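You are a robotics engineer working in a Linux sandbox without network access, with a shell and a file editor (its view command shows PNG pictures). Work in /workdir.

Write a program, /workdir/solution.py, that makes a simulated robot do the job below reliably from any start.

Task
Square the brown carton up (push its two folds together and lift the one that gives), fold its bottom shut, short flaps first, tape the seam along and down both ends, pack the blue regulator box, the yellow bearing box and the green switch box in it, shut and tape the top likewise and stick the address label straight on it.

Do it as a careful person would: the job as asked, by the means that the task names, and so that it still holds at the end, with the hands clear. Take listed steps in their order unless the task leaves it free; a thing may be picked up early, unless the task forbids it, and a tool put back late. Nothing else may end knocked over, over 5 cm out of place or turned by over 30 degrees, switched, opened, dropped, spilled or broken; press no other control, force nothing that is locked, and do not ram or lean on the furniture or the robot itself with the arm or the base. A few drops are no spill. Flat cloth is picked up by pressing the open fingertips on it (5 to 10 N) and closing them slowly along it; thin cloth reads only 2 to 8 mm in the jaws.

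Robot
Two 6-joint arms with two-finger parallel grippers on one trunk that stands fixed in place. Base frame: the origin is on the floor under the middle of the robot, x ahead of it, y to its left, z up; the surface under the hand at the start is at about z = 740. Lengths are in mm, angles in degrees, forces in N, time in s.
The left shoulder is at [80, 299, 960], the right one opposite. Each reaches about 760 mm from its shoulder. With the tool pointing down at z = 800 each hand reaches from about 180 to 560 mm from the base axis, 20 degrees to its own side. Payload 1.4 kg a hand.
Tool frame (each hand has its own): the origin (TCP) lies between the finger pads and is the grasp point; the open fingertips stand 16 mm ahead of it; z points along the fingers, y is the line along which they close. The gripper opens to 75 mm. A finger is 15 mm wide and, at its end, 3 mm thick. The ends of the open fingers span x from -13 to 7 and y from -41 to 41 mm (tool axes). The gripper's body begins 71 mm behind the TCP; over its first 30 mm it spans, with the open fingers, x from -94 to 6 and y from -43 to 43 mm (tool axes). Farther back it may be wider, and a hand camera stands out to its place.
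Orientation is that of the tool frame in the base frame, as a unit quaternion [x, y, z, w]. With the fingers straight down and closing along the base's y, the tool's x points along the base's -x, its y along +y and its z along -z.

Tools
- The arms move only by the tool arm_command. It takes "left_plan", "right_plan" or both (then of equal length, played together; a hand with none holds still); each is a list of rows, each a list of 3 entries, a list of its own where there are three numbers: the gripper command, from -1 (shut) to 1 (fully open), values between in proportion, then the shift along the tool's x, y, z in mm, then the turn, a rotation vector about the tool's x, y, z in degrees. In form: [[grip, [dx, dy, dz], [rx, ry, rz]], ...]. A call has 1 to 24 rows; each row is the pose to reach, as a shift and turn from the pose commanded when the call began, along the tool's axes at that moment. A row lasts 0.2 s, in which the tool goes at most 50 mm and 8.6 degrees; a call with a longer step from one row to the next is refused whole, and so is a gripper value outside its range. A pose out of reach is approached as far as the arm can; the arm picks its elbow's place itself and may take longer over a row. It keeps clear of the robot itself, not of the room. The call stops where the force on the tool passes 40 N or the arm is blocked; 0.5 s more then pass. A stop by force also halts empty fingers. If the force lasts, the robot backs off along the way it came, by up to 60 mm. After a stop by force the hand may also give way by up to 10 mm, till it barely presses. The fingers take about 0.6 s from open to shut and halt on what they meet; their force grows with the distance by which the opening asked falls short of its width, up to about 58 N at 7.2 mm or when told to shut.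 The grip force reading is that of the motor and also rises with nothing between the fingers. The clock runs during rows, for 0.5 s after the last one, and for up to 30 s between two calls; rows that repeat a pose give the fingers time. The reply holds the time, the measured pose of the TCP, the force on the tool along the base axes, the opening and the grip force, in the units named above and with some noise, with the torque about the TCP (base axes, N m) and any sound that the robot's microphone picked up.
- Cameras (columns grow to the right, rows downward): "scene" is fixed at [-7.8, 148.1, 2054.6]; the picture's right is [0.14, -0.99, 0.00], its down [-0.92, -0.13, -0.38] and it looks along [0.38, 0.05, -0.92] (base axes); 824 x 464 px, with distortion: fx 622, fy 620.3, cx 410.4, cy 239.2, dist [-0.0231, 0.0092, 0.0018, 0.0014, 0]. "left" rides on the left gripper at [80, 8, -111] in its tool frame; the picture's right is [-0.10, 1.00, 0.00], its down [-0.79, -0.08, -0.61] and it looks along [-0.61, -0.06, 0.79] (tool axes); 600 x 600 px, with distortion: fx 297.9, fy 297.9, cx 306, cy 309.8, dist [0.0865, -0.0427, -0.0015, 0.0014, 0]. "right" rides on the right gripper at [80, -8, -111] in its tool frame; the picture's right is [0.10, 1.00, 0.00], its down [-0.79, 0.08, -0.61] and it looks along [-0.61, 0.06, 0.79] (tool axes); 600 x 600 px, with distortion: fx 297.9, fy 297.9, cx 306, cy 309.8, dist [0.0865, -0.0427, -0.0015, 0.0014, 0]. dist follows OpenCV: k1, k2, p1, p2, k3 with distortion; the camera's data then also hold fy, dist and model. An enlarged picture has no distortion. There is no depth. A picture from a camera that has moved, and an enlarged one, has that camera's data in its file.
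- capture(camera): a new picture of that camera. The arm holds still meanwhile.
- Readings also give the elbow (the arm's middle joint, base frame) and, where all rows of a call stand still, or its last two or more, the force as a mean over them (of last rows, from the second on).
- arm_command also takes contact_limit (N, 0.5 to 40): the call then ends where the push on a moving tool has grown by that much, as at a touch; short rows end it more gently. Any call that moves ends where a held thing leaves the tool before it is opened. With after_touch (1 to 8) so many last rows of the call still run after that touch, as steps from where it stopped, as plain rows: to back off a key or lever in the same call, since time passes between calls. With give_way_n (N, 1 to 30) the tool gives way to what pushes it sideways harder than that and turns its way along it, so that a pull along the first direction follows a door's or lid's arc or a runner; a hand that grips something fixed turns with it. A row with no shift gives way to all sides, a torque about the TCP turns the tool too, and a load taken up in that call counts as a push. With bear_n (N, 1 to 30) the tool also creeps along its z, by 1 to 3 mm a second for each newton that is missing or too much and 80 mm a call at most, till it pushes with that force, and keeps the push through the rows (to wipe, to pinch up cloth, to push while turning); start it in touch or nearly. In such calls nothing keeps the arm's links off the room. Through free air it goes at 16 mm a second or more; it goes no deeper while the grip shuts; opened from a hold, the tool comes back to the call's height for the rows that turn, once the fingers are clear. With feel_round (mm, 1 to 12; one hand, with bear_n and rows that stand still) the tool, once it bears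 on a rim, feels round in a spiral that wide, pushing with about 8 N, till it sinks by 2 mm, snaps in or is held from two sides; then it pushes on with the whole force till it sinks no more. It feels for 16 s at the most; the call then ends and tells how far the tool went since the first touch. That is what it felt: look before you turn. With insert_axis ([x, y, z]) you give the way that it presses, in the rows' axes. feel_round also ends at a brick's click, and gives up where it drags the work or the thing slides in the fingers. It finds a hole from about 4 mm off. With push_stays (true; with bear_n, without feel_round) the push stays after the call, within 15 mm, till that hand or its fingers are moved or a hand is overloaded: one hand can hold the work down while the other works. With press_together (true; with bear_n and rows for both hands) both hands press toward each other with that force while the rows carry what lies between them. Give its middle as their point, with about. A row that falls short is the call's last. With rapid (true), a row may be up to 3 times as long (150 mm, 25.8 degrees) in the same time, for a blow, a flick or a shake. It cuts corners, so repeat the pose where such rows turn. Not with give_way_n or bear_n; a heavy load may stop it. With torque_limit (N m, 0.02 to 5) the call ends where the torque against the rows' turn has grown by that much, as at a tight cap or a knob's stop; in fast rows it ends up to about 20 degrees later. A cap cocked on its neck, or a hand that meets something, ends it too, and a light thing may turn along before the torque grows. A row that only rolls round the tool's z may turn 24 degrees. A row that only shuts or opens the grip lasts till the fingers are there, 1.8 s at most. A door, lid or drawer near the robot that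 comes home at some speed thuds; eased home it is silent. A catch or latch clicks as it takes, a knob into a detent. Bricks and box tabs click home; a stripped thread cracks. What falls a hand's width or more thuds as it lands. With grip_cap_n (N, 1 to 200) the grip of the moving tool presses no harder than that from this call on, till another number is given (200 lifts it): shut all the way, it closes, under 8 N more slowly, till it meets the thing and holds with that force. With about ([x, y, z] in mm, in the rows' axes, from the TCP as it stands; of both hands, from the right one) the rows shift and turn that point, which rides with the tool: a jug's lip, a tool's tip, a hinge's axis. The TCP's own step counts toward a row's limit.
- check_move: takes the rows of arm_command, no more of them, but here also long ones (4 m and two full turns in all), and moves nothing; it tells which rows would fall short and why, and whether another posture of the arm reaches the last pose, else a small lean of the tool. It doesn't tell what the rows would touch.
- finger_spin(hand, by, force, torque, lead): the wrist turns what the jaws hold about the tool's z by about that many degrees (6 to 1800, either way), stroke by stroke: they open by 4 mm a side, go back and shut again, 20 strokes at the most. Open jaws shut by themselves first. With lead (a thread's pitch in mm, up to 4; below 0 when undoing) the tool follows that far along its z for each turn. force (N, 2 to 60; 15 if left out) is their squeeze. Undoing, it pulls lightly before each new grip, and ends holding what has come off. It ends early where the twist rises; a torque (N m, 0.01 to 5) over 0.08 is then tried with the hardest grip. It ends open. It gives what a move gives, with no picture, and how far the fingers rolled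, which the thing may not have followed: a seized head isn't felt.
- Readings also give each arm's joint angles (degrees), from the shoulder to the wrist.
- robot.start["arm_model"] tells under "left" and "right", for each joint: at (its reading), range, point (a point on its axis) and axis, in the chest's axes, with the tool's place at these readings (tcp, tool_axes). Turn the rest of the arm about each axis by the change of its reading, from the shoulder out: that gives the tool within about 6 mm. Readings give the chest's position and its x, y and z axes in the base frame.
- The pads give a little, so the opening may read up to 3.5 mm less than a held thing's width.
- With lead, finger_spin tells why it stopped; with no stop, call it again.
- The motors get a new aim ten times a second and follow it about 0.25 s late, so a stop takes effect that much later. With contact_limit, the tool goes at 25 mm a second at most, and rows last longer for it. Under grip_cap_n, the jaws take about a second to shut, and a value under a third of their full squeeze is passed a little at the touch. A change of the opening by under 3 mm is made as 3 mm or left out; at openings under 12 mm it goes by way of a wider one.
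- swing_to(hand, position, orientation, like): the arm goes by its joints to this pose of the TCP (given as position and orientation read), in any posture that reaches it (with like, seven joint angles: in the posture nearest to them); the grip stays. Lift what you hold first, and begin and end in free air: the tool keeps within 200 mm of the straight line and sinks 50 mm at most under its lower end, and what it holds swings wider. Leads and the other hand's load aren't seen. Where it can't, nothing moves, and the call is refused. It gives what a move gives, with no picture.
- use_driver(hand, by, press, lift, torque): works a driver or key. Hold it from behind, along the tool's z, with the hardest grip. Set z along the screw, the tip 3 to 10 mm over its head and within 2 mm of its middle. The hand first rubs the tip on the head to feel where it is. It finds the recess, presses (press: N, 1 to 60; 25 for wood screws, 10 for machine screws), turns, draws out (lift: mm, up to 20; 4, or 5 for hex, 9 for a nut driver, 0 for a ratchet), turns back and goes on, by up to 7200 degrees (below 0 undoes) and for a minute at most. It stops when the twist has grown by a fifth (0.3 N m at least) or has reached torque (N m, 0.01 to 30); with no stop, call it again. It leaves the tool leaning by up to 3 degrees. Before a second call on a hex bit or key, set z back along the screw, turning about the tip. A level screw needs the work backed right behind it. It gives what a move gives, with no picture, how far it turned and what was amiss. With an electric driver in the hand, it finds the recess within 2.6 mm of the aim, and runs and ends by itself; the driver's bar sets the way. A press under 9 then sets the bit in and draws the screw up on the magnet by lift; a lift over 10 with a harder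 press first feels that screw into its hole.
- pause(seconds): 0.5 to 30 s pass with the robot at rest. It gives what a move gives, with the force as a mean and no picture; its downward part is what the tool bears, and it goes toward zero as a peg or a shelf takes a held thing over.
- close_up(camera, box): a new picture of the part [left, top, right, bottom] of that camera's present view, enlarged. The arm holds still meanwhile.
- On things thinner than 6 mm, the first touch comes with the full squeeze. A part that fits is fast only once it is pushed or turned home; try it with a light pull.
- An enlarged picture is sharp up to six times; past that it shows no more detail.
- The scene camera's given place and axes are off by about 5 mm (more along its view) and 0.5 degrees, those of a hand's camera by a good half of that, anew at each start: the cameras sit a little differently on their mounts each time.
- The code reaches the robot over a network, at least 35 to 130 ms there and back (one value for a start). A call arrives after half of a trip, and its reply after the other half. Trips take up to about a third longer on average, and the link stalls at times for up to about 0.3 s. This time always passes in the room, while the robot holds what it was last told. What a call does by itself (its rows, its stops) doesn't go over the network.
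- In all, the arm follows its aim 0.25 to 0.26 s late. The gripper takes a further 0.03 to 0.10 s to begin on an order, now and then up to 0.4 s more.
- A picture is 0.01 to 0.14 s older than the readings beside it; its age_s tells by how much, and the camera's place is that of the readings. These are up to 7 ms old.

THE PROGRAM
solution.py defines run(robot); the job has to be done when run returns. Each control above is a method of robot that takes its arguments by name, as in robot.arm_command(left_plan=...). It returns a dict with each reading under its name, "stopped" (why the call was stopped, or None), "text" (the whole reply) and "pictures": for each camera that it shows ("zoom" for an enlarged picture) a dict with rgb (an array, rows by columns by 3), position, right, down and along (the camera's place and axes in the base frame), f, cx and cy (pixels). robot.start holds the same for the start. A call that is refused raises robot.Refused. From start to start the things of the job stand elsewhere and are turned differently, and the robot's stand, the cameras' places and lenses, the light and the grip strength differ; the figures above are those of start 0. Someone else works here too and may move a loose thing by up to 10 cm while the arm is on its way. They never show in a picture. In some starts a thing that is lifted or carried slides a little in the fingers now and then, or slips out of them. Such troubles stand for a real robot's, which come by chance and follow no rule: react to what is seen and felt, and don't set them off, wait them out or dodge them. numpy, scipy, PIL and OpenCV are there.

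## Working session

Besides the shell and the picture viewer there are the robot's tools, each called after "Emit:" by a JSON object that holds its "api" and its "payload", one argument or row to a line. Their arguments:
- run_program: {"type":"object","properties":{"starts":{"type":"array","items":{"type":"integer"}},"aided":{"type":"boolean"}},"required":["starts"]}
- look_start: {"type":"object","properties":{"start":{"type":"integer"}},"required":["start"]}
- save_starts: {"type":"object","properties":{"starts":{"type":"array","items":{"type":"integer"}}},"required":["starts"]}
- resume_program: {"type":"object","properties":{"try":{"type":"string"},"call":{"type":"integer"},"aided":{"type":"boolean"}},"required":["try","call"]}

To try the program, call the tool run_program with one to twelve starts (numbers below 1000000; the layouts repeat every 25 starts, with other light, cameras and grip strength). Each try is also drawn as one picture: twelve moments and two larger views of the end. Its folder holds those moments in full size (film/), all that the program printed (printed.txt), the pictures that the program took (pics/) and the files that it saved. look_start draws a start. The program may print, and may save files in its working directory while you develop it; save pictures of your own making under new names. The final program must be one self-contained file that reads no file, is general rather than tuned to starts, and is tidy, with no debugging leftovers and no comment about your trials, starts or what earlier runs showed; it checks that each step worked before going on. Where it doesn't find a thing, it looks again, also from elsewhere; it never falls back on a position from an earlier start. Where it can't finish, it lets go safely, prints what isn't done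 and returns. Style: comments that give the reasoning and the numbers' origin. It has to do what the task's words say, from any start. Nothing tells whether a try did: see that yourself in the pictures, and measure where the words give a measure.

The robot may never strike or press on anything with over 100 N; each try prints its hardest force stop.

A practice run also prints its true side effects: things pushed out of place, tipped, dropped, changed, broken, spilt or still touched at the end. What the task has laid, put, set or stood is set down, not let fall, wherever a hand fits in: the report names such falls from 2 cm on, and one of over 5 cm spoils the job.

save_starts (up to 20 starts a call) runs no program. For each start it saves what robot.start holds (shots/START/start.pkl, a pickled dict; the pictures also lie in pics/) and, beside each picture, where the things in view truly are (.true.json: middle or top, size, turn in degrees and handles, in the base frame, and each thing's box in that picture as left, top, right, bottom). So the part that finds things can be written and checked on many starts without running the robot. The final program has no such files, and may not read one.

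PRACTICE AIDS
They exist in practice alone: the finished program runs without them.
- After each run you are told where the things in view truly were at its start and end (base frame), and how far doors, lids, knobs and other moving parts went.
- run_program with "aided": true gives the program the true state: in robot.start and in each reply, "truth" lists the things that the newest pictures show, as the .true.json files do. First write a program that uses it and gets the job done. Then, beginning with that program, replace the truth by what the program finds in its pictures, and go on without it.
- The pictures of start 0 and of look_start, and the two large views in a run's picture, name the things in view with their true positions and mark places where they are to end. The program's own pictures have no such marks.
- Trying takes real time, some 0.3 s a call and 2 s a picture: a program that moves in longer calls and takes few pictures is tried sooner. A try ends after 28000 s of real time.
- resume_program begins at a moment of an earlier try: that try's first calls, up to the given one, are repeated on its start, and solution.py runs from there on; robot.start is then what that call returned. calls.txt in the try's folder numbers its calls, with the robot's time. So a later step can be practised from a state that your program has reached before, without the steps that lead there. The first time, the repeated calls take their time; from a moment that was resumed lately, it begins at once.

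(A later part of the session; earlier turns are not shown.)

Emit:
{"api": "run_program", "payload": {
  "starts": [75,77,80,82,84,86,91,92,94,96,97,99],
  "aided": true
}}

```text
start 75: the program ran to its end; ended at 1850 s after 1015 calls; force stops 0; side effects: none; picture: runs/084_start75/film.png
truly, at the start (base frame, mm): brown carton middle [455.0, 175.0, 742.0], turned -90.0 degrees; blue regulator box middle [582.0, 418.0, 760.0], turned 102.0 degrees; brown carton inside top [410.0, 175.0, 828.0], turned -90.0 degrees; yellow bearing box middle [358.0, 490.0, 755.0], turned -133.0 degrees; green switch box middle [677.0, 339.0, 757.0], turned 87.0 degrees; address label middle [690.0, -60.0, 815.0], turned -90.0 degrees; brown carton back bottom flap middle [361.0, 5.0, 752.0], turned to 0.0 degrees (shut 90.0, open 0.0); brown carton back wall middle [455.0, 5.0, 752.0], turned to 178.0 degrees (shut 90.0, open 0.0); brown carton left bottom flap middle [365.0, 210.0, 749.0], turned to 0.0 degrees (shut 90.0, open 0.0); brown carton front bottom flap middle [361.0, 175.0, 742.0], turned to 0.0 degrees (shut 90.0, open 0.0); brown carton left wall middle [455.0, 210.0, 749.0], turned to 2.0 degrees (shut 90.0, open 0.0); brown carton back top flap middle [549.0, 5.0, 752.0], turned to 0.0 degrees (shut 90.0, open 0.0); brown carton left top flap middle [545.0, 210.0, 749.0], turned to 0.0 degrees (shut 90.0, open 0.0); brown carton front top flap middle [549.0, 175.0, 742.0], turned to 0.0 degrees (shut 90.0, open 0.0); red tape gun middle [499.0, -246.0, 769.0], turned 10.0 degrees; boxed table fan middle [505.0, 725.0, 820.0], turned -90.0 degrees
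truly, at the end (base frame, mm): brown carton middle [314.0, 229.0, 792.0], turned 93.0 degrees; address label middle [357.0, 233.0, 845.0], turned 3.0 degrees; brown carton front top flap middle [357.0, 231.0, 843.0], turned to 90.3 degrees (shut 90.0, open 0.0); brown carton right top flap middle [398.0, 314.0, 839.0], turned to 90.2 degrees (shut 90.0, open 0.0); brown carton back top flap middle [444.0, 239.0, 843.0], turned to 90.2 degrees (shut 90.0, open 0.0); brown carton left top flap middle [403.0, 156.0, 838.0], turned to 91.9 degrees (shut 90.0, open 0.0); brown carton right wall middle [396.0, 357.0, 792.0], turned to 88.7 degrees (shut 90.0, open 0.0); brown carton front bottom flap middle [357.0, 231.0, 742.0], turned to 90.0 degrees (shut 90.0, open 0.0); brown carton left wall middle [406.0, 113.0, 792.0], turned to 88.7 degrees (shut 90.0, open 0.0); brown carton back wall middle [488.0, 241.0, 793.0], turned to 91.3 degrees (shut 90.0, open 0.0); red tape gun middle [496.0, -251.0, 769.0], turned 10.0 degrees
truly, parts that move: brown carton back bottom flap turns from 90 (shut) to 0 (open) degrees: 0 at the start, -13.3 to 90.4 on the way, 90 at the end; brown carton back wall turns from 90 (shut) to 0 (open) degrees: 178 at the start, 45 to 178 on the way, 91.3 at the end; brown carton left bottom flap turns from 90 (shut) to 0 (open) degrees: 0 at the start, 0 to 151.7 on the way, 89.7 at the end; brown carton front bottom flap turns from 90 (shut) to 0 (open) degrees: 0 at the start, 0 to 90.4 on the way, 90 at the end; brown carton left wall turns from 90 (shut) to 0 (open) degrees: 2 at the start, 2 to 135 on the way, 88.7 at the end; brown carton back top flap turns from 90 (shut) to 0 (open) degrees: 0 at the start, -2 to 90.4 on the way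, 90.2 at the end; brown carton left top flap turns from 90 (shut) to 0 (open) degrees: 0 at the start, 0 to 152.9 on the way, 91.9 at the end; brown carton front top flap turns from 90 (shut) to 0 (open) degrees: 0 at the start, 0 to 90.4 on the way, 90.3 at the end
tape: the tape does not take hold
tape: the tape does not take hold
tape: the tape does not take hold

start 77: the program ran to its end; ended at 2022 s after 1042 calls; force stops 0; side effects: none; picture: runs/084_start77/film.png
truly, at the start (base frame, mm): brown carton middle [517.0, 188.0, 742.0], turned -94.0 degrees; blue regulator box middle [379.0, 483.0, 760.0], turned 42.0 degrees; brown carton inside top [472.0, 191.0, 828.0], turned -94.0 degrees; yellow bearing box middle [663.0, 393.0, 755.0], turned 93.0 degrees; green switch box middle [616.0, 486.0, 757.0], turned -111.0 degrees; address label middle [740.0, -10.0, 815.0], turned -90.0 degrees; brown carton back bottom flap middle [412.0, 25.0, 752.0], turned to 0.0 degrees (shut 90.0, open 0.0); brown carton right bottom flap middle [414.0, -10.0, 745.0], turned to -0.0 degrees (shut 90.0, open 0.0); brown carton back wall middle [506.0, 19.0, 752.0], turned to 178.0 degrees (shut 90.0, open 0.0); brown carton left bottom flap middle [429.0, 229.0, 749.0], turned to 0.0 degrees (shut 90.0, open 0.0); brown carton front bottom flap middle [423.0, 195.0, 742.0], turned to 0.0 degrees (shut 90.0, open 0.0); brown carton left wall middle [519.0, 224.0, 749.0], turned to 2.0 degrees (shut 90.0, open 0.0); brown carton back top flap middle [599.0, 13.0, 752.0], turned to 0.0 degrees (shut 90.0, open 0.0); red tape gun middle [549.0, -196.0, 769.0], turned 10.0 degrees; brown carton left top flap middle [609.0, 218.0, 749.0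], turned to 0.0 degrees (shut 90.0, open 0.0); brown carton front top flap middle [611.0, 182.0, 742.0], turned to 0.0 degrees (shut 90.0, open 0.0)
truly, at the end (base frame, mm): brown carton middle [344.0, -80.0, 876.0], turned -74.0 degrees; blue regulator box middle [379.0, 483.0, 760.0], turned 42.0 degrees; brown carton inside top [427.0, -56.0, 921.0], turned -74.0 degrees; yellow bearing box middle [663.0, 393.0, 755.0], turned 93.0 degrees; green switch box middle [616.0, 486.0, 757.0], turned -111.0 degrees; address label middle [740.0, -10.0, 815.0], turned -90.0 degrees; red tape gun middle [429.0, -477.0, 769.0], turned -91.0 degrees; brown carton left bottom flap middle [405.0, 19.0, 920.0], turned to 94.1 degrees (shut 90.0, open 0.0); brown carton front bottom flap middle [385.0, -68.0, 927.0], turned to 90.5 degrees (shut 90.0, open 0.0); brown carton back bottom flap middle [469.0, -44.0, 927.0], turned to 90.5 degrees (shut 90.0, open 0.0); brown carton left wall middle [393.0, 61.0, 876.0], turned to 89.8 degrees (shut 90.0, open 0.0); brown carton right bottom flap middle [449.0, -132.0, 920.0], turned to 94.1 degrees (shut 90.0, open 0.0); brown carton right wall middle [461.0, -173.0, 876.0], turned to 89.8 degrees (shut 90.0, open 0.0); brown carton back wall middle [511.0, -32.0, 876.0], turned to 90.2 degrees (shut 90.0, open 0.0); brown carton right top flap middle [461.0, -173.0, 787.0], turned to -0.0 degrees (shut 90.0, open 0.0); brown carton left top flap middle [393.0, 61.0, 787.0], turned to 0.0 degrees (shut 90.0, open 0.0)
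truly, parts that move: brown carton back bottom flap turns from 90 (shut) to 0 (open) degrees: 0 at the start, -13.1 to 90.5 on the way, 90.5 at the end; brown carton right bottom flap turns from 90 (shut) to 0 (open) degrees: -0 at the start, -0 to 150.4 on the way, 94.1 at the end; brown carton back wall turns from 90 (shut) to 0 (open) degrees: 178 at the start, 45 to 178 on the way, 90.2 at the end; brown carton left bottom flap turns from 90 (shut) to 0 (open) degrees: 0 at the start, 0 to 152.8 on the way, 94.1 at the end; brown carton front bottom flap turns from 90 (shut) to 0 (open) degrees: 0 at the start, -1.3 to 90.5 on the way, 90.5 at the end; brown carton left wall turns from 90 (shut) to 0 (open) degrees: 2 at the start, 2 to 135 on the way, 89.8 at the end; brown carton back top flap turns from 90 (shut) to 0 (open) degrees: 0 at the start, -0.6 to 3 on the way, -0.2 at the end; brown carton left top flap turns from 90 (shut) to 0 (open) degrees: 0 at the start, 0 to 0 on the way, 0 at the end
tape: the tape does not take hold
tape: the tape does not take hold
tape: the tape does not take hold
tape: the tape does not take hold
tape: the tape does not take hold
tape: the tape does not take hold
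tape: the tape does not take hold
UNFINISHED tape

start 80: the program ran to its end; ended at 1972 s after 1080 calls; force stops 0; side effects: none; picture: runs/084_start80/film.png
truly, at the start (base frame, mm): brown carton middle [405.0, 175.0, 742.0], turned -90.0 degrees; blue regulator box middle [516.0, 361.0, 760.0], turned 102.0 degrees; brown carton inside top [360.0, 175.0, 828.0], turned -90.0 degrees; yellow bearing box middle [360.0, 398.0, 755.0], turned 15.0 degrees; green switch box middle [626.0, 281.0, 757.0], turned -158.0 degrees; address label middle [640.0, -60.0, 815.0], turned -90.0 degrees; brown carton back bottom flap middle [311.0, 5.0, 752.0], turned to 0.0 degrees (shut 90.0, open 0.0); brown carton left bottom flap middle [315.0, 210.0, 749.0], turned to 0.0 degrees (shut 90.0, open 0.0); brown carton back wall middle [405.0, 5.0, 752.0], turned to 178.0 degrees (shut 90.0, open 0.0); brown carton front bottom flap middle [311.0, 175.0, 742.0], turned to 0.0 degrees (shut 90.0, open 0.0); brown carton left wall middle [405.0, 210.0, 749.0], turned to 2.0 degrees (shut 90.0, open 0.0); brown carton back top flap middle [499.0, 5.0, 752.0], turned to 0.0 degrees (shut 90.0, open 0.0); brown carton left top flap middle [495.0, 210.0, 749.0], turned to 0.0 degrees (shut 90.0, open 0.0); brown carton front top flap middle [499.0, 175.0, 742.0], turned to 0.0 degrees (shut 90.0, open 0.0); red tape gun middle [449.0, -246.0, 769.0], turned 10.0 degrees; label feeder middle [666.0, -60.0, 777.0], turned -90.0 degrees
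truly, at the end (base frame, mm): brown carton middle [331.0, 226.0, 792.0], turned 91.0 degrees; address label middle [375.0, 227.0, 845.0], turned 1.0 degrees; brown carton front top flap middle [374.0, 226.0, 843.0], turned to 90.2 degrees (shut 90.0, open 0.0); brown carton right top flap middle [417.0, 307.0, 838.0], turned to 92.0 degrees (shut 90.0, open 0.0); brown carton back top flap middle [461.0, 231.0, 843.0], turned to 90.2 degrees (shut 90.0, open 0.0); brown carton left top flap middle [417.0, 150.0, 839.0], turned to 90.4 degrees (shut 90.0, open 0.0); brown carton right wall middle [416.0, 350.0, 792.0], turned to 88.6 degrees (shut 90.0, open 0.0); brown carton front bottom flap middle [374.0, 226.0, 742.0], turned to 90.0 degrees (shut 90.0, open 0.0); brown carton left wall middle [419.0, 107.0, 792.0], turned to 88.6 degrees (shut 90.0, open 0.0); red tape gun middle [450.0, -250.0, 769.0], turned 11.0 degrees; brown carton back wall middle [504.0, 231.0, 792.0], turned to 91.4 degrees (shut 90.0, open 0.0)
truly, parts that move: brown carton back bottom flap turns from 90 (shut) to 0 (open) degrees: 0 at the start, -13.7 to 90.4 on the way, 90 at the end; brown carton left bottom flap turns from 90 (shut) to 0 (open) degrees: 0 at the start, 0 to 152.7 on the way, 89.7 at the end; brown carton back wall turns from 90 (shut) to 0 (open) degrees: 178 at the start, 45 to 178 on the way, 91.4 at the end; brown carton front bottom flap turns from 90 (shut) to 0 (open) degrees: 0 at the start, -1.4 to 90.4 on the way, 90 at the end; brown carton left wall turns from 90 (shut) to 0 (open) degrees: 2 at the start, 2 to 135 on the way, 88.6 at the end; brown carton back top flap turns from 90 (shut) to 0 (open) degrees: 0 at the start, -0.8 to 90.4 on the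 way, 90.2 at the end; brown carton left top flap turns from 90 (shut) to 0 (open) degrees: 0 at the start, 0 to 149.8 on the way, 90.4 at the end; brown carton front top flap turns from 90 (shut) to 0 (open) degrees: 0 at the start, -1.2 to 90.4 on the way, 90.2 at the end
tape: the tape does not take hold

start 82: the program ran to its end; ended at 1982 s after 1041 calls; force stops 0; side effects: none; picture: runs/084_start82/film.png
truly, at the start (base frame, mm): blue regulator box middle [384.0, 498.0, 760.0], turned 164.0 degrees; brown carton inside top [460.0, 225.0, 828.0], turned -90.0 degrees; yellow bearing box middle [699.0, 312.0, 755.0], turned -110.0 degrees; green switch box middle [715.0, 176.0, 757.0], turned -180.0 degrees; address label middle [740.0, -10.0, 815.0], turned -90.0 degrees; brown carton back bottom flap middle [411.0, 55.0, 752.0], turned to 0.0 degrees (shut 90.0, open 0.0); brown carton right bottom flap middle [415.0, 20.0, 745.0], turned to -0.0 degrees (shut 90.0, open 0.0); brown carton left bottom flap middle [415.0, 260.0, 749.0], turned to 0.0 degrees (shut 90.0, open 0.0); brown carton front bottom flap middle [411.0, 225.0, 742.0], turned to 0.0 degrees (shut 90.0, open 0.0); brown carton back wall middle [505.0, 55.0, 752.0], turned to 178.0 degrees (shut 90.0, open 0.0); brown carton left wall middle [505.0, 260.0, 749.0], turned to 2.0 degrees (shut 90.0, open 0.0); brown carton back top flap middle [599.0, 55.0, 752.0], turned to 0.0 degrees (shut 90.0, open 0.0); red tape gun middle [549.0, -196.0, 769.0], turned 10.0 degrees; brown carton left top flap middle [595.0, 260.0, 749.0], turned to 0.0 degrees (shut 90.0, open 0.0); brown carton front top flap middle [599.0, 225.0, 742.0], turned to 0.0 degrees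 (shut 90.0, open 0.0)
truly, at the end (base frame, mm): brown carton middle [344.0, -69.0, 876.0], turned -72.0 degrees; blue regulator box middle [384.0, 498.0, 760.0], turned 164.0 degrees; brown carton inside top [426.0, -42.0, 921.0], turned -72.0 degrees; yellow bearing box middle [699.0, 312.0, 755.0], turned -110.0 degrees; green switch box middle [715.0, 176.0, 757.0], turned -180.0 degrees; address label middle [740.0, -10.0, 815.0], turned -90.0 degrees; red tape gun middle [439.0, -461.0, 769.0], turned -89.0 degrees; brown carton left bottom flap middle [402.0, 33.0, 920.0], turned to 93.8 degrees (shut 90.0, open 0.0); brown carton front bottom flap middle [385.0, -56.0, 927.0], turned to 90.5 degrees (shut 90.0, open 0.0); brown carton back bottom flap middle [468.0, -28.0, 927.0], turned to 90.5 degrees (shut 90.0, open 0.0); brown carton left wall middle [388.0, 74.0, 876.0], turned to 90.2 degrees (shut 90.0, open 0.0); brown carton right bottom flap middle [451.0, -117.0, 920.0], turned to 93.9 degrees (shut 90.0, open 0.0); brown carton right wall middle [464.0, -158.0, 876.0], turned to 90.2 degrees (shut 90.0, open 0.0); brown carton back wall middle [509.0, -14.0, 876.0], turned to 89.8 degrees (shut 90.0, open 0.0); brown carton right top flap middle [464.0, -158.0, 787.0], turned to -0.0 degrees (shut 90.0, open 0.0); brown carton left top flap middle [388.0, 74.0, 787.0], turned to 0.0 degrees (shut 90.0, open 0.0)
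truly, parts that move: brown carton back bottom flap turns from 90 (shut) to 0 (open) degrees: 0 at the start, -12.7 to 90.5 on the way, 90.5 at the end; brown carton right bottom flap turns from 90 (shut) to 0 (open) degrees: -0 at the start, -0 to 150.1 on the way, 93.9 at the end; brown carton left bottom flap turns from 90 (shut) to 0 (open) degrees: 0 at the start, 0 to 153.4 on the way, 93.8 at the end; brown carton front bottom flap turns from 90 (shut) to 0 (open) degrees: 0 at the start, -1.4 to 90.6 on the way, 90.5 at the end; brown carton back wall turns from 90 (shut) to 0 (open) degrees: 178 at the start, 45 to 178 on the way, 89.8 at the end; brown carton left wall turns from 90 (shut) to 0 (open) degrees: 2 at the start, 2 to 135 on the way, 90.2 at the end; brown carton back top flap turns from 90 (shut) to 0 (open) degrees: 0 at the start, -0.7 to 2.7 on the way, 0.5 at the end; brown carton left top flap turns from 90 (shut) to 0 (open) degrees: 0 at the start, 0 to 0 on the way, 0 at the end
tape: the tape does not take hold
tape: the tape does not take hold
tape: the tape does not take hold
tape: the tape does not take hold
tape: the tape does not take hold
tape: the tape does not take hold
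tape: the tape does not take hold
UNFINISHED tape

start 84: the program ran to its end; ended at 2015 s after 1059 calls; force stops 0; side effects: none; picture: runs/084_start84/film.png
truly, at the start (base frame, mm): brown carton middle [405.0, 175.0, 742.0], turned -90.0 degrees; blue regulator box middle [307.0, 490.0, 760.0], turned 72.0 degrees; brown carton inside top [360.0, 175.0, 828.0], turned -90.0 degrees; yellow bearing box middle [430.0, 336.0, 755.0], turned 29.0 degrees; green switch box middle [608.0, 316.0, 757.0], turned 107.0 degrees; address label middle [640.0, -60.0, 815.0], turned -90.0 degrees; brown carton back bottom flap middle [311.0, 5.0, 752.0], turned to 0.0 degrees (shut 90.0, open 0.0); brown carton back wall middle [405.0, 5.0, 752.0], turned to 178.0 degrees (shut 90.0, open 0.0); brown carton front bottom flap middle [311.0, 175.0, 742.0], turned to 0.0 degrees (shut 90.0, open 0.0); brown carton left bottom flap middle [315.0, 210.0, 749.0], turned to 0.0 degrees (shut 90.0, open 0.0); brown carton left wall middle [405.0, 210.0, 749.0], turned to 2.0 degrees (shut 90.0, open 0.0); brown carton left top flap middle [495.0, 210.0, 749.0], turned to 0.0 degrees (shut 90.0, open 0.0); brown carton back top flap middle [499.0, 5.0, 752.0], turned to 0.0 degrees (shut 90.0, open 0.0); brown carton front top flap middle [499.0, 175.0, 742.0], turned to 0.0 degrees (shut 90.0, open 0.0); boxed table fan middle [455.0, 725.0, 820.0], turned -90.0 degrees; red tape gun middle [449.0, -246.0, 769.0], turned 10.0 degrees
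truly, at the end (base frame, mm): brown carton middle [327.0, -73.0, 876.0], turned -71.0 degrees; blue regulator box middle [307.0, 490.0, 760.0], turned 72.0 degrees; brown carton inside top [410.0, -46.0, 921.0], turned -71.0 degrees; yellow bearing box middle [430.0, 338.0, 755.0], turned 27.0 degrees; green switch box middle [608.0, 316.0, 757.0], turned 107.0 degrees; address label middle [640.0, -60.0, 815.0], turned -90.0 degrees; red tape gun middle [423.0, -471.0, 769.0], turned -90.0 degrees; brown carton left bottom flap middle [385.0, 29.0, 919.0], turned to 95.4 degrees (shut 90.0, open 0.0); brown carton front bottom flap middle [368.0, -59.0, 927.0], turned to 90.6 degrees (shut 90.0, open 0.0); brown carton back bottom flap middle [452.0, -33.0, 927.0], turned to 90.5 degrees (shut 90.0, open 0.0); brown carton left wall middle [371.0, 69.0, 876.0], turned to 89.6 degrees (shut 90.0, open 0.0); brown carton right bottom flap middle [435.0, -121.0, 920.0], turned to 94.7 degrees (shut 90.0, open 0.0); brown carton right wall middle [449.0, -162.0, 876.0], turned to 89.6 degrees (shut 90.0, open 0.0); brown carton back wall middle [492.0, -19.0, 876.0], turned to 90.4 degrees (shut 90.0, open 0.0); brown carton right top flap middle [449.0, -162.0, 787.0], turned to -0.0 degrees (shut 90.0, open 0.0); orange work shirt middle [702.0, -508.0, 784.0], its own corners (two of the hem, then the upper outer ends) [[710.0, -602.0, 743.0], [683.0, -498.0, 742.0], [831.0, -589.0, 752.0], [643.0, -577.0, 741.0]], the middle of its top edge [734.0, -398.0, 744.0], 12% lying open
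truly, parts that move: brown carton back bottom flap turns from 90 (shut) to 0 (open) degrees: 0 at the start, -13.4 to 90.6 on the way, 90.5 at the end; brown carton back wall turns from 90 (shut) to 0 (open) degrees: 178 at the start, 45 to 178 on the way, 90.4 at the end; brown carton front bottom flap turns from 90 (shut) to 0 (open) degrees: 0 at the start, 0 to 90.6 on the way, 90.6 at the end; brown carton left bottom flap turns from 90 (shut) to 0 (open) degrees: 0 at the start, 0 to 153.5 on the way, 95.4 at the end; brown carton left wall turns from 90 (shut) to 0 (open) degrees: 2 at the start, 2 to 135 on the way, 89.6 at the end; brown carton left top flap turns from 90 (shut) to 0 (open) degrees: 0 at the start, 0 to 0 on the way, 0 at the end; brown carton back top flap turns from 90 (shut) to 0 (open) degrees: 0 at the start, -0.4 to 3.8 on the way, -0.3 at the end; brown carton front top flap turns from 90 (shut) to 0 (open) degrees: 0 at the start, -0.5 to 8.2 on the way, 1.1 at the end
tape: the tape does not take hold
tape: the tape does not take hold
tape: the tape does not take hold
tape: the tape does not take hold
tape: the tape does not take hold
tape: the tape does not take hold
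tape: the tape does not take hold
UNFINISHED tape

start 86: the program ran to its end; ended at 3052 s after 1593 calls; force stops 0; side effects: none; picture: runs/084_start86/film.png
truly, at the start (base frame, mm): brown carton middle [449.0, 218.0, 742.0], turned -73.0 degrees; blue regulator box middle [662.0, 454.0, 760.0], turned 147.0 degrees; brown carton inside top [406.0, 206.0, 828.0], turned -73.0 degrees; yellow bearing box middle [572.0, 426.0, 755.0], turned 93.0 degrees; green switch box middle [678.0, 338.0, 757.0], turned 36.0 degrees; address label middle [737.0, -73.0, 815.0], turned -65.0 degrees; brown carton left bottom flap middle [353.0, 226.0, 749.0], turned to 0.0 degrees (shut 90.0, open 0.0); brown carton back bottom flap middle [407.0, 29.0, 752.0], turned to 0.0 degrees (shut 90.0, open 0.0); brown carton front bottom flap middle [359.0, 192.0, 742.0], turned to 0.0 degrees (shut 90.0, open 0.0); brown carton right bottom flap middle [421.0, -4.0, 745.0], turned to -0.0 degrees (shut 90.0, open 0.0); brown carton left wall middle [439.0, 252.0, 749.0], turned to 2.0 degrees (shut 90.0, open 0.0); brown carton back wall middle [497.0, 55.0, 752.0], turned to 178.0 degrees (shut 90.0, open 0.0); brown carton left top flap middle [525.0, 278.0, 749.0], turned to 0.0 degrees (shut 90.0, open 0.0); brown carton front top flap middle [539.0, 245.0, 742.0], turned to 0.0 degrees (shut 90.0, open 0.0); brown carton back top flap middle [587.0, 82.0, 752.0], turned to 0.0 degrees (shut 90.0, open 0.0); red tape gun middle [504.0, -223.0, 769.0], turned 8.0 degrees
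truly, at the end (base frame, mm): brown carton middle [344.0, -80.0, 792.0], turned 107.0 degrees; address label middle [737.0, -73.0, 815.0], turned -65.0 degrees; red tape gun middle [433.0, -473.0, 769.0], turned -90.0 degrees; brown carton right top flap middle [404.0, 21.0, 837.0], turned to 93.3 degrees (shut 90.0, open 0.0); brown carton front top flap middle [385.0, -68.0, 843.0], turned to 90.5 degrees (shut 90.0, open 0.0); brown carton back top flap middle [468.0, -41.0, 843.0], turned to 90.4 degrees (shut 90.0, open 0.0); brown carton right wall middle [392.0, 62.0, 792.0], turned to 89.6 degrees (shut 90.0, open 0.0); brown carton left top flap middle [450.0, -130.0, 836.0], turned to 93.8 degrees (shut 90.0, open 0.0); brown carton back wall middle [510.0, -29.0, 792.0], turned to 90.4 degrees (shut 90.0, open 0.0); brown carton left wall middle [462.0, -171.0, 792.0], turned to 89.6 degrees (shut 90.0, open 0.0); brown carton back bottom flap middle [468.0, -41.0, 742.0], turned to 90.0 degrees (shut 90.0, open 0.0); brown carton left bottom flap middle [449.0, -130.0, 745.0], turned to 89.8 degrees (shut 90.0, open 0.0); orange work shirt middle [802.0, -508.0, 784.0], its own corners (two of the hem, then the upper outer ends) [[810.0, -602.0, 743.0], [783.0, -498.0, 742.0], [931.0, -589.0, 752.0], [743.0, -577.0, 741.0]], the middle of its top edge [834.0, -398.0, 744.0], 12% lying open
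truly, parts that move: brown carton left bottom flap turns from 90 (shut) to 0 (open) degrees: 0 at the start, 0 to 152.5 on the way, 89.8 at the end; brown carton back bottom flap turns from 90 (shut) to 0 (open) degrees: 0 at the start, -13.1 to 90.5 on the way, 90 at the end; brown carton front bottom flap turns from 90 (shut) to 0 (open) degrees: 0 at the start, 0 to 90.5 on the way, 90 at the end; brown carton right bottom flap turns from 90 (shut) to 0 (open) degrees: -0 at the start, -0 to 150.5 on the way, 89.8 at the end; brown carton left wall turns from 90 (shut) to 0 (open) degrees: 2 at the start, 2 to 135 on the way, 89.6 at the end; brown carton back wall turns from 90 (shut) to 0 (open) degrees: 178 at the start, 45 to 178 on the way, 90.4 at the end; brown carton left top flap turns from 90 (shut) to 0 (open) degrees: 0 at the start, -0.2 to 153 on the way, 93.8 at the end; brown carton front top flap turns from 90 (shut) to 0 (open) degrees: 0 at the start, -0.7 to 90.6 on the way, 90.5 at the end
tape: the tape does not take hold
pack: the green switch box has been moved
tape: the tape does not take hold
tape: the tape does not take hold
tape: the tape does not take hold
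tape: the tape does not take hold
tape: the tape does not take hold
tape: the tape does not take hold
tape: the tape does not take hold
UNFINISHED tape

start 91: the program ran to its end; ended at 1661 s after 915 calls; force stops 0; side effects: none; picture: runs/084_start91/film.png
truly, at the start (base frame, mm): brown carton middle [505.0, 225.0, 742.0], turned -90.0 degrees; blue regulator box middle [698.0, 502.0, 760.0], turned -147.0 degrees; brown carton inside top [460.0, 225.0, 828.0], turned -90.0 degrees; yellow bearing box middle [546.0, 391.0, 755.0], turned -114.0 degrees; green switch box middle [712.0, 397.0, 757.0], turned -68.0 degrees; address label middle [740.0, -10.0, 815.0], turned -90.0 degrees; brown carton left bottom flap middle [415.0, 260.0, 749.0], turned to 0.0 degrees (shut 90.0, open 0.0); brown carton back bottom flap middle [411.0, 55.0, 752.0], turned to 0.0 degrees (shut 90.0, open 0.0); brown carton right bottom flap middle [415.0, 20.0, 745.0], turned to -0.0 degrees (shut 90.0, open 0.0); brown carton front bottom flap middle [411.0, 225.0, 742.0], turned to 0.0 degrees (shut 90.0, open 0.0); brown carton left wall middle [505.0, 260.0, 749.0], turned to 2.0 degrees (shut 90.0, open 0.0); brown carton back wall middle [505.0, 55.0, 752.0], turned to 178.0 degrees (shut 90.0, open 0.0); brown carton left top flap middle [595.0, 260.0, 749.0], turned to 0.0 degrees (shut 90.0, open 0.0); brown carton back top flap middle [599.0, 55.0, 752.0], turned to 0.0 degrees (shut 90.0, open 0.0); brown carton front top flap middle [599.0, 225.0, 742.0], turned to 0.0 degrees (shut 90.0, open 0.0); red tape gun middle [549.0, -196.0, 769.0], turned 10.0 degrees
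truly, at the end (base frame, mm): brown carton middle [500.0, 216.0, 792.0], turned -91.0 degrees; address label middle [370.0, 219.0, 845.0], turned -1.0 degrees; brown carton back top flap middle [369.0, 214.0, 843.0], turned to 90.2 degrees (shut 90.0, open 0.0); brown carton left top flap middle [415.0, 294.0, 838.0], turned to 91.9 degrees (shut 90.0, open 0.0); brown carton back wall middle [326.0, 215.0, 792.0], turned to 91.5 degrees (shut 90.0, open 0.0); brown carton front top flap middle [457.0, 217.0, 843.0], turned to 90.3 degrees (shut 90.0, open 0.0); brown carton right top flap middle [411.0, 137.0, 839.0], turned to 90.1 degrees (shut 90.0, open 0.0); brown carton left wall middle [415.0, 337.0, 792.0], turned to 88.5 degrees (shut 90.0, open 0.0); brown carton back bottom flap middle [369.0, 214.0, 742.0], turned to 90.0 degrees (shut 90.0, open 0.0); brown carton right wall middle [411.0, 93.0, 792.0], turned to 88.5 degrees (shut 90.0, open 0.0); red tape gun middle [543.0, -204.0, 769.0], turned 10.0 degrees
truly, parts that move: brown carton left bottom flap turns from 90 (shut) to 0 (open) degrees: 0 at the start, 0 to 153.2 on the way, 89.7 at the end; brown carton back bottom flap turns from 90 (shut) to 0 (open) degrees: 0 at the start, -12.6 to 90.4 on the way, 90 at the end; brown carton right bottom flap turns from 90 (shut) to 0 (open) degrees: -0 at the start, -0 to 150.7 on the way, 89.7 at the end; brown carton front bottom flap turns from 90 (shut) to 0 (open) degrees: 0 at the start, -0.9 to 90.4 on the way, 90 at the end; brown carton left wall turns from 90 (shut) to 0 (open) degrees: 2 at the start, 2 to 135 on the way, 88.5 at the end; brown carton back wall turns from 90 (shut) to 0 (open) degrees: 178 at the start, 45 to 178 on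 the way, 91.5 at the end; brown carton left top flap turns from 90 (shut) to 0 (open) degrees: 0 at the start, -0.1 to 152.9 on the way, 91.9 at the end; brown carton back top flap turns from 90 (shut) to 0 (open) degrees: 0 at the start, -1.5 to 90.3 on the way, 90.2 at the end
tape: the tape does not take hold

start 92: the program ran to its end; ended at 1430 s after 745 calls; force stops 0; side effects: none; picture: runs/084_start92/film.png
truly, at the start (base frame, mm): brown carton middle [459.0, 203.0, 742.0], turned -78.0 degrees; blue regulator box middle [553.0, 502.0, 760.0], turned 19.0 degrees; brown carton inside top [415.0, 193.0, 828.0], turned -78.0 degrees; yellow bearing box middle [620.0, 359.0, 755.0], turned 168.0 degrees; green switch box middle [710.0, 410.0, 757.0], turned 107.0 degrees; address label middle [754.0, -70.0, 815.0], turned -79.0 degrees; brown carton back bottom flap middle [403.0, 17.0, 752.0], turned to 0.0 degrees (shut 90.0, open 0.0); brown carton left bottom flap middle [364.0, 218.0, 749.0], turned to 0.0 degrees (shut 90.0, open 0.0); brown carton left wall middle [452.0, 237.0, 749.0], turned to 2.0 degrees (shut 90.0, open 0.0); brown carton front bottom flap middle [367.0, 183.0, 742.0], turned to 0.0 degrees (shut 90.0, open 0.0); brown carton back wall middle [495.0, 37.0, 752.0], turned to 178.0 degrees (shut 90.0, open 0.0); brown carton left top flap middle [539.0, 256.0, 749.0], turned to 0.0 degrees (shut 90.0, open 0.0); brown carton front top flap middle [551.0, 223.0, 742.0], turned to 0.0 degrees (shut 90.0, open 0.0); brown carton back top flap middle [587.0, 57.0, 752.0], turned to 0.0 degrees (shut 90.0, open 0.0)
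truly, at the end (base frame, mm): brown carton middle [555.0, -23.0, 876.0], turned 107.0 degrees; blue regulator box middle [553.0, 502.0, 760.0], turned 19.0 degrees; brown carton inside top [472.0, -48.0, 921.0], turned 107.0 degrees; yellow bearing box middle [620.0, 359.0, 755.0], turned 168.0 degrees; green switch box middle [710.0, 410.0, 757.0], turned 107.0 degrees; address label middle [754.0, -70.0, 815.0], turned -79.0 degrees; brown carton right wall middle [436.0, 66.0, 876.0], turned to 91.4 degrees (shut 90.0, open 0.0); brown carton right bottom flap middle [450.0, 25.0, 923.0], turned to 90.7 degrees (shut 90.0, open 0.0); brown carton right top flap middle [437.0, 66.0, 787.0], turned to -0.0 degrees (shut 90.0, open 0.0); brown carton back bottom flap middle [431.0, -65.0, 927.0], turned to 90.2 degrees (shut 90.0, open 0.0); red tape gun middle [560.0, -439.0, 769.0], turned 114.0 degrees; brown carton left wall middle [508.0, -167.0, 876.0], turned to 91.4 degrees (shut 90.0, open 0.0); brown carton front bottom flap middle [513.0, -36.0, 927.0], turned to 90.3 degrees (shut 90.0, open 0.0); brown carton back wall middle [390.0, -78.0, 876.0], turned to 88.6 degrees (shut 90.0, open 0.0); brown carton left bottom flap middle [494.0, -126.0, 922.0], turned to 91.3 degrees (shut 90.0, open 0.0); brown carton back top flap middle [390.0, -78.0, 783.0], turned to 0.0 degrees (shut 90.0, open 0.0)
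truly, parts that move: brown carton back bottom flap turns from 90 (shut) to 0 (open) degrees: 0 at the start, -12.5 to 90.4 on the way, 90.2 at the end; brown carton left bottom flap turns from 90 (shut) to 0 (open) degrees: 0 at the start, 0 to 152.5 on the way, 91.3 at the end; brown carton left wall turns from 90 (shut) to 0 (open) degrees: 2 at the start, 2 to 135 on the way, 91.4 at the end; brown carton front bottom flap turns from 90 (shut) to 0 (open) degrees: 0 at the start, 0 to 90.4 on the way, 90.3 at the end; brown carton back wall turns from 90 (shut) to 0 (open) degrees: 178 at the start, 45 to 178 on the way, 88.6 at the end; brown carton left top flap turns from 90 (shut) to 0 (open) degrees: 0 at the start, 0 to 0 on the way, 0 at the end; brown carton front top flap turns from 90 (shut) to 0 (open) degrees: 0 at the start, -0.8 to 7.6 on the way, 0.9 at the end; brown carton back top flap turns from 90 (shut) to 0 (open) degrees: 0 at the start, -0.8 to 2.5 on the way, 0 at the end
tape: the tape does not take hold
tape: the tape does not take hold
tape: the tape does not take hold
while getting the right hand free: the arm stopped: stopped in row 9 (right hand): the held thing left the tool; the commanded pose is now the measured one
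move_gun: the tape gun is not to be seen
move_gun: the tape gun is not to be seen
move_gun: the tape gun is not to be seen
move_gun: the tape gun is not to be seen
move_gun: the tape gun is not to be seen
move_gun: the tape gun is not to be seen
move_gun: the tape gun is not to be seen
UNFINISHED move_gun

start 94: the program ran to its end; ended at 1730 s after 919 calls; force stops 0; side effects: none; picture: runs/084_start94/film.png
truly, at the start (base frame, mm): brown carton middle [471.0, 215.0, 742.0], turned -70.0 degrees; blue regulator box middle [438.0, 477.0, 760.0], turned -26.0 degrees; brown carton inside top [429.0, 200.0, 828.0], turned -70.0 degrees; yellow bearing box middle [539.0, 416.0, 755.0], turned 109.0 degrees; green switch box middle [656.0, 438.0, 757.0], turned -166.0 degrees; address label middle [740.0, 0.0, 815.0], turned -105.0 degrees; brown carton back bottom flap middle [441.0, 23.0, 752.0], turned to 0.0 degrees (shut 90.0, open 0.0); brown carton right bottom flap middle [457.0, -8.0, 745.0], turned to -0.0 degrees (shut 90.0, open 0.0); brown carton front bottom flap middle [383.0, 183.0, 742.0], turned to 0.0 degrees (shut 90.0, open 0.0); brown carton left bottom flap middle [374.0, 217.0, 749.0], turned to 0.0 degrees (shut 90.0, open 0.0); red tape gun middle [486.0, -162.0, 769.0], turned 19.0 degrees; brown carton back wall middle [529.0, 56.0, 752.0], turned to 178.0 degrees (shut 90.0, open 0.0); brown carton left wall middle [459.0, 248.0, 749.0], turned to 2.0 degrees (shut 90.0, open 0.0); brown carton back top flap middle [617.0, 88.0, 752.0], turned to 0.0 degrees (shut 90.0, open 0.0); brown carton front top flap middle [559.0, 247.0, 742.0], turned to 0.0 degrees (shut 90.0, open 0.0); brown carton left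 top flap middle [543.0, 279.0, 749.0], turned to 0.0 degrees (shut 90.0, open 0.0)
truly, at the end (base frame, mm): brown carton middle [490.0, 241.0, 792.0], turned -88.0 degrees; address label middle [363.0, 241.0, 845.0], turned 4.0 degrees; brown carton back top flap middle [360.0, 235.0, 843.0], turned to 90.3 degrees (shut 90.0, open 0.0); brown carton left top flap middle [401.0, 316.0, 837.0], turned to 92.8 degrees (shut 90.0, open 0.0); brown carton back wall middle [316.0, 233.0, 792.0], turned to 90.9 degrees (shut 90.0, open 0.0); brown carton front top flap middle [447.0, 240.0, 843.0], turned to 90.3 degrees (shut 90.0, open 0.0); brown carton right top flap middle [405.0, 158.0, 839.0], turned to 90.7 degrees (shut 90.0, open 0.0); brown carton left wall middle [399.0, 359.0, 792.0], turned to 89.1 degrees (shut 90.0, open 0.0); brown carton right wall middle [407.0, 115.0, 792.0], turned to 89.1 degrees (shut 90.0, open 0.0); red tape gun middle [486.0, -159.0, 769.0], turned 20.0 degrees
truly, parts that move: brown carton back bottom flap turns from 90 (shut) to 0 (open) degrees: 0 at the start, -12.2 to 90.5 on the way, 90 at the end; brown carton right bottom flap turns from 90 (shut) to 0 (open) degrees: -0 at the start, -0 to 149 on the way, 89.7 at the end; brown carton front bottom flap turns from 90 (shut) to 0 (open) degrees: 0 at the start, 0 to 90.5 on the way, 90 at the end; brown carton left bottom flap turns from 90 (shut) to 0 (open) degrees: 0 at the start, 0 to 153.9 on the way, 89.7 at the end; brown carton back wall turns from 90 (shut) to 0 (open) degrees: 178 at the start, 45 to 178 on the way, 90.9 at the end; brown carton left wall turns from 90 (shut) to 0 (open) degrees: 2 at the start, 2 to 135 on the way, 89.1 at the end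; brown carton back top flap turns from 90 (shut) to 0 (open) degrees: 0 at the start, -1.3 to 90.5 on the way, 90.3 at the end; brown carton front top flap turns from 90 (shut) to 0 (open) degrees: 0 at the start, -0.5 to 90.6 on the way, 90.3 at the end
tape: the tape does not take hold
tape: the tape does not take hold

start 96: the program ran to its end; ended at 1661 s after 910 calls; force stops 0; side effects: none; picture: runs/084_start96/film.png
truly, at the start (base frame, mm): brown carton middle [455.0, 275.0, 742.0], turned -90.0 degrees; blue regulator box middle [385.0, 535.0, 760.0], turned 139.0 degrees; brown carton inside top [410.0, 275.0, 828.0], turned -90.0 degrees; yellow bearing box middle [634.0, 413.0, 755.0], turned 7.0 degrees; green switch box middle [631.0, 235.0, 757.0], turned -80.0 degrees; address label middle [690.0, 40.0, 815.0], turned -90.0 degrees; brown carton left bottom flap middle [365.0, 310.0, 749.0], turned to 0.0 degrees (shut 90.0, open 0.0); brown carton back bottom flap middle [361.0, 105.0, 752.0], turned to 0.0 degrees (shut 90.0, open 0.0); brown carton front bottom flap middle [361.0, 275.0, 742.0], turned to 0.0 degrees (shut 90.0, open 0.0); brown carton left wall middle [455.0, 310.0, 749.0], turned to 2.0 degrees (shut 90.0, open 0.0); brown carton back wall middle [455.0, 105.0, 752.0], turned to 178.0 degrees (shut 90.0, open 0.0); brown carton left top flap middle [545.0, 310.0, 749.0], turned to 0.0 degrees (shut 90.0, open 0.0); brown carton front top flap middle [549.0, 275.0, 742.0], turned to 0.0 degrees (shut 90.0, open 0.0); brown carton back top flap middle [549.0, 105.0, 752.0], turned to 0.0 degrees (shut 90.0, open 0.0); red tape gun middle [499.0, -146.0, 769.0], turned 10.0 degrees
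truly, at the end (base frame, mm): brown carton middle [483.0, 231.0, 792.0], turned -89.0 degrees; address label middle [353.0, 225.0, 845.0], turned 2.0 degrees; brown carton back top flap middle [352.0, 226.0, 843.0], turned to 90.2 degrees (shut 90.0, open 0.0); brown carton left top flap middle [394.0, 307.0, 838.0], turned to 91.6 degrees (shut 90.0, open 0.0); brown carton back wall middle [309.0, 225.0, 792.0], turned to 90.7 degrees (shut 90.0, open 0.0); brown carton front top flap middle [440.0, 230.0, 843.0], turned to 90.3 degrees (shut 90.0, open 0.0); brown carton right top flap middle [397.0, 150.0, 839.0], turned to 90.1 degrees (shut 90.0, open 0.0); brown carton left wall middle [393.0, 350.0, 792.0], turned to 89.3 degrees (shut 90.0, open 0.0); brown carton right wall middle [399.0, 107.0, 792.0], turned to 89.3 degrees (shut 90.0, open 0.0); red tape gun middle [493.0, -147.0, 769.0], turned 10.0 degrees
truly, parts that move: brown carton left bottom flap turns from 90 (shut) to 0 (open) degrees: 0 at the start, 0 to 153 on the way, 89.7 at the end; brown carton back bottom flap turns from 90 (shut) to 0 (open) degrees: 0 at the start, -12.7 to 90.4 on the way, 90 at the end; brown carton front bottom flap turns from 90 (shut) to 0 (open) degrees: 0 at the start, 0 to 90.4 on the way, 90 at the end; brown carton left wall turns from 90 (shut) to 0 (open) degrees: 2 at the start, 2 to 135 on the way, 89.3 at the end; brown carton back wall turns from 90 (shut) to 0 (open) degrees: 178 at the start, 45 to 178 on the way, 90.7 at the end; brown carton left top flap turns from 90 (shut) to 0 (open) degrees: 0 at the start, 0 to 152 on the way, 91.6 at the end; brown carton front top flap turns from 90 (shut) to 0 (open) degrees: 0 at the start, -0.1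 to 90.4 on the way, 90.3 at the end; brown carton back top flap turns from 90 (shut) to 0 (open) degrees: 0 at the start, -1.6 to 90.4 on the way, 90.2 at the end

start 97: the program ran to its end; ended at 1716 s after 938 calls; force stops 0; side effects: none; picture: runs/084_start97/film.png
truly, at the start (base frame, mm): brown carton middle [515.0, 141.0, 742.0], turned -77.0 degrees; blue regulator box middle [451.0, 342.0, 760.0], turned -110.0 degrees; brown carton inside top [471.0, 132.0, 828.0], turned -77.0 degrees; yellow bearing box middle [476.0, 521.0, 755.0], turned 34.0 degrees; green switch box middle [633.0, 328.0, 757.0], turned -16.0 degrees; address label middle [765.0, -57.0, 815.0], turned -93.0 degrees; brown carton back bottom flap middle [460.0, -45.0, 752.0], turned to 0.0 degrees (shut 90.0, open 0.0); brown carton front bottom flap middle [423.0, 121.0, 742.0], turned to 0.0 degrees (shut 90.0, open 0.0); brown carton right bottom flap middle [472.0, -78.0, 745.0], turned to -0.0 degrees (shut 90.0, open 0.0); brown carton left bottom flap middle [420.0, 156.0, 749.0], turned to 0.0 degrees (shut 90.0, open 0.0); dustpan middle [-40.0, 660.0, 832.0], turned 90.0 degrees; brown carton back wall middle [552.0, -25.0, 752.0], turned to 178.0 degrees (shut 90.0, open 0.0); brown carton left wall middle [507.0, 176.0, 749.0], turned to 2.0 degrees (shut 90.0, open 0.0); red tape gun middle [536.0, -214.0, 769.0], turned -6.0 degrees; brown carton back top flap middle [644.0, -4.0, 752.0], turned to 0.0 degrees (shut 90.0, open 0.0); brown carton front top flap middle [607.0, 162.0, 742.0], turned to 0.0 degrees (shut 90.0, open 0.0)
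truly, at the end (base frame, mm): brown carton middle [484.0, 237.0, 792.0], turned -89.0 degrees; address label middle [355.0, 239.0, 845.0], turned 2.0 degrees; brown carton back top flap middle [354.0, 232.0, 843.0], turned to 90.2 degrees (shut 90.0, open 0.0); brown carton left top flap middle [396.0, 313.0, 838.0], turned to 92.0 degrees (shut 90.0, open 0.0); brown carton back wall middle [311.0, 231.0, 792.0], turned to 90.8 degrees (shut 90.0, open 0.0); brown carton front top flap middle [441.0, 236.0, 843.0], turned to 90.3 degrees (shut 90.0, open 0.0); brown carton right top flap middle [399.0, 156.0, 839.0], turned to 90.7 degrees (shut 90.0, open 0.0); brown carton left wall middle [394.0, 356.0, 792.0], turned to 89.2 degrees (shut 90.0, open 0.0); brown carton right wall middle [400.0, 112.0, 792.0], turned to 89.2 degrees (shut 90.0, open 0.0); red tape gun middle [534.0, -216.0, 769.0], turned -6.0 degrees
truly, parts that move: brown carton back bottom flap turns from 90 (shut) to 0 (open) degrees: 0 at the start, -12.8 to 90.4 on the way, 90 at the end; brown carton front bottom flap turns from 90 (shut) to 0 (open) degrees: 0 at the start, 0 to 90.4 on the way, 90 at the end; brown carton right bottom flap turns from 90 (shut) to 0 (open) degrees: -0 at the start, -0 to 150.4 on the way, 89.7 at the end; brown carton left bottom flap turns from 90 (shut) to 0 (open) degrees: 0 at the start, 0 to 153 on the way, 89.7 at the end; brown carton back wall turns from 90 (shut) to 0 (open) degrees: 178 at the start, 45 to 178 on the way, 90.8 at the end; brown carton left wall turns from 90 (shut) to 0 (open) degrees: 2 at the start, 2 to 135 on the way, 89.2 at the end; brown carton back top flap turns from 90 (shut) to 0 (open) degrees: 0 at the start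, -1 to 90.4 on the way, 90.2 at the end; brown carton front top flap turns from 90 (shut) to 0 (open) degrees: 0 at the start, -0.8 to 90.4 on the way, 90.3 at the end
tape: the tape does not take hold
fold_long_flap: the arm stopped: stopped in row 23 (left hand): the arm was blocked (hand on something outside); the commanded pose is now the measured one

start 99: the program ran to its end; ended at 1771 s after 952 calls; force stops 0; side effects: none; picture: runs/084_start99/film.png
truly, at the start (base frame, mm): blue regulator box middle [536.0, 518.0, 760.0], turned -93.0 degrees; brown carton inside top [457.0, 159.0, 828.0], turned -98.0 degrees; yellow bearing box middle [525.0, 385.0, 755.0], turned -171.0 degrees; green switch box middle [692.0, 131.0, 757.0], turned 57.0 degrees; address label middle [781.0, -52.0, 815.0], turned -90.0 degrees; brown carton back bottom flap middle [384.0, -2.0, 752.0], turned to 0.0 degrees (shut 90.0, open 0.0); brown carton left bottom flap middle [417.0, 200.0, 749.0], turned to 0.0 degrees (shut 90.0, open 0.0); brown carton front bottom flap middle [408.0, 166.0, 742.0], turned to 0.0 degrees (shut 90.0, open 0.0); brown carton back wall middle [477.0, -15.0, 752.0], turned to 178.0 degrees (shut 90.0, open 0.0); brown carton left wall middle [506.0, 188.0, 749.0], turned to 2.0 degrees (shut 90.0, open 0.0); brown carton back top flap middle [570.0, -29.0, 752.0], turned to 0.0 degrees (shut 90.0, open 0.0); brown carton left top flap middle [595.0, 175.0, 749.0], turned to 0.0 degrees (shut 90.0, open 0.0); brown carton front top flap middle [594.0, 139.0, 742.0], turned to 0.0 degrees (shut 90.0, open 0.0)
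truly, at the end (base frame, mm): brown carton middle [491.0, 236.0, 792.0], turned -89.0 degrees; address label middle [362.0, 236.0, 845.0], turned 2.0 degrees; brown carton back top flap middle [361.0, 232.0, 843.0], turned to 90.3 degrees (shut 90.0, open 0.0); brown carton left top flap middle [403.0, 313.0, 837.0], turned to 92.3 degrees (shut 90.0, open 0.0); brown carton back wall middle [318.0, 231.0, 792.0], turned to 90.7 degrees (shut 90.0, open 0.0); brown carton front top flap middle [448.0, 236.0, 843.0], turned to 90.3 degrees (shut 90.0, open 0.0); brown carton right top flap middle [406.0, 155.0, 839.0], turned to 90.6 degrees (shut 90.0, open 0.0); brown carton left wall middle [402.0, 356.0, 792.0], turned to 89.3 degrees (shut 90.0, open 0.0); brown carton right wall middle [407.0, 112.0, 792.0], turned to 89.3 degrees (shut 90.0, open 0.0); red tape gun middle [606.0, -237.0, 769.0], turned 3.0 degrees
truly, parts that move: brown carton back bottom flap turns from 90 (shut) to 0 (open) degrees: 0 at the start, -13.3 to 90.4 on the way, 90 at the end; brown carton left bottom flap turns from 90 (shut) to 0 (open) degrees: 0 at the start, 0 to 151.7 on the way, 89.7 at the end; brown carton front bottom flap turns from 90 (shut) to 0 (open) degrees: 0 at the start, -0.6 to 90.4 on the way, 90 at the end; brown carton back wall turns from 90 (shut) to 0 (open) degrees: 178 at the start, 45 to 178 on the way, 90.7 at the end; brown carton left wall turns from 90 (shut) to 0 (open) degrees: 2 at the start, 2 to 135 on the way, 89.3 at the end; brown carton back top flap turns from 90 (shut) to 0 (open) degrees: 0 at the start, -1.5 to 90.4 on the way, 90.3 at the end; brown carton left top flap turns from 90 (shut) to 0 (open) degrees: 0 at the start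, -1.2 to 153.1 on the way, 92.3 at the end; brown carton front top flap turns from 90 (shut) to 0 (open) degrees: 0 at the start, -0.2 to 90.5 on the way, 90.3 at the end
```

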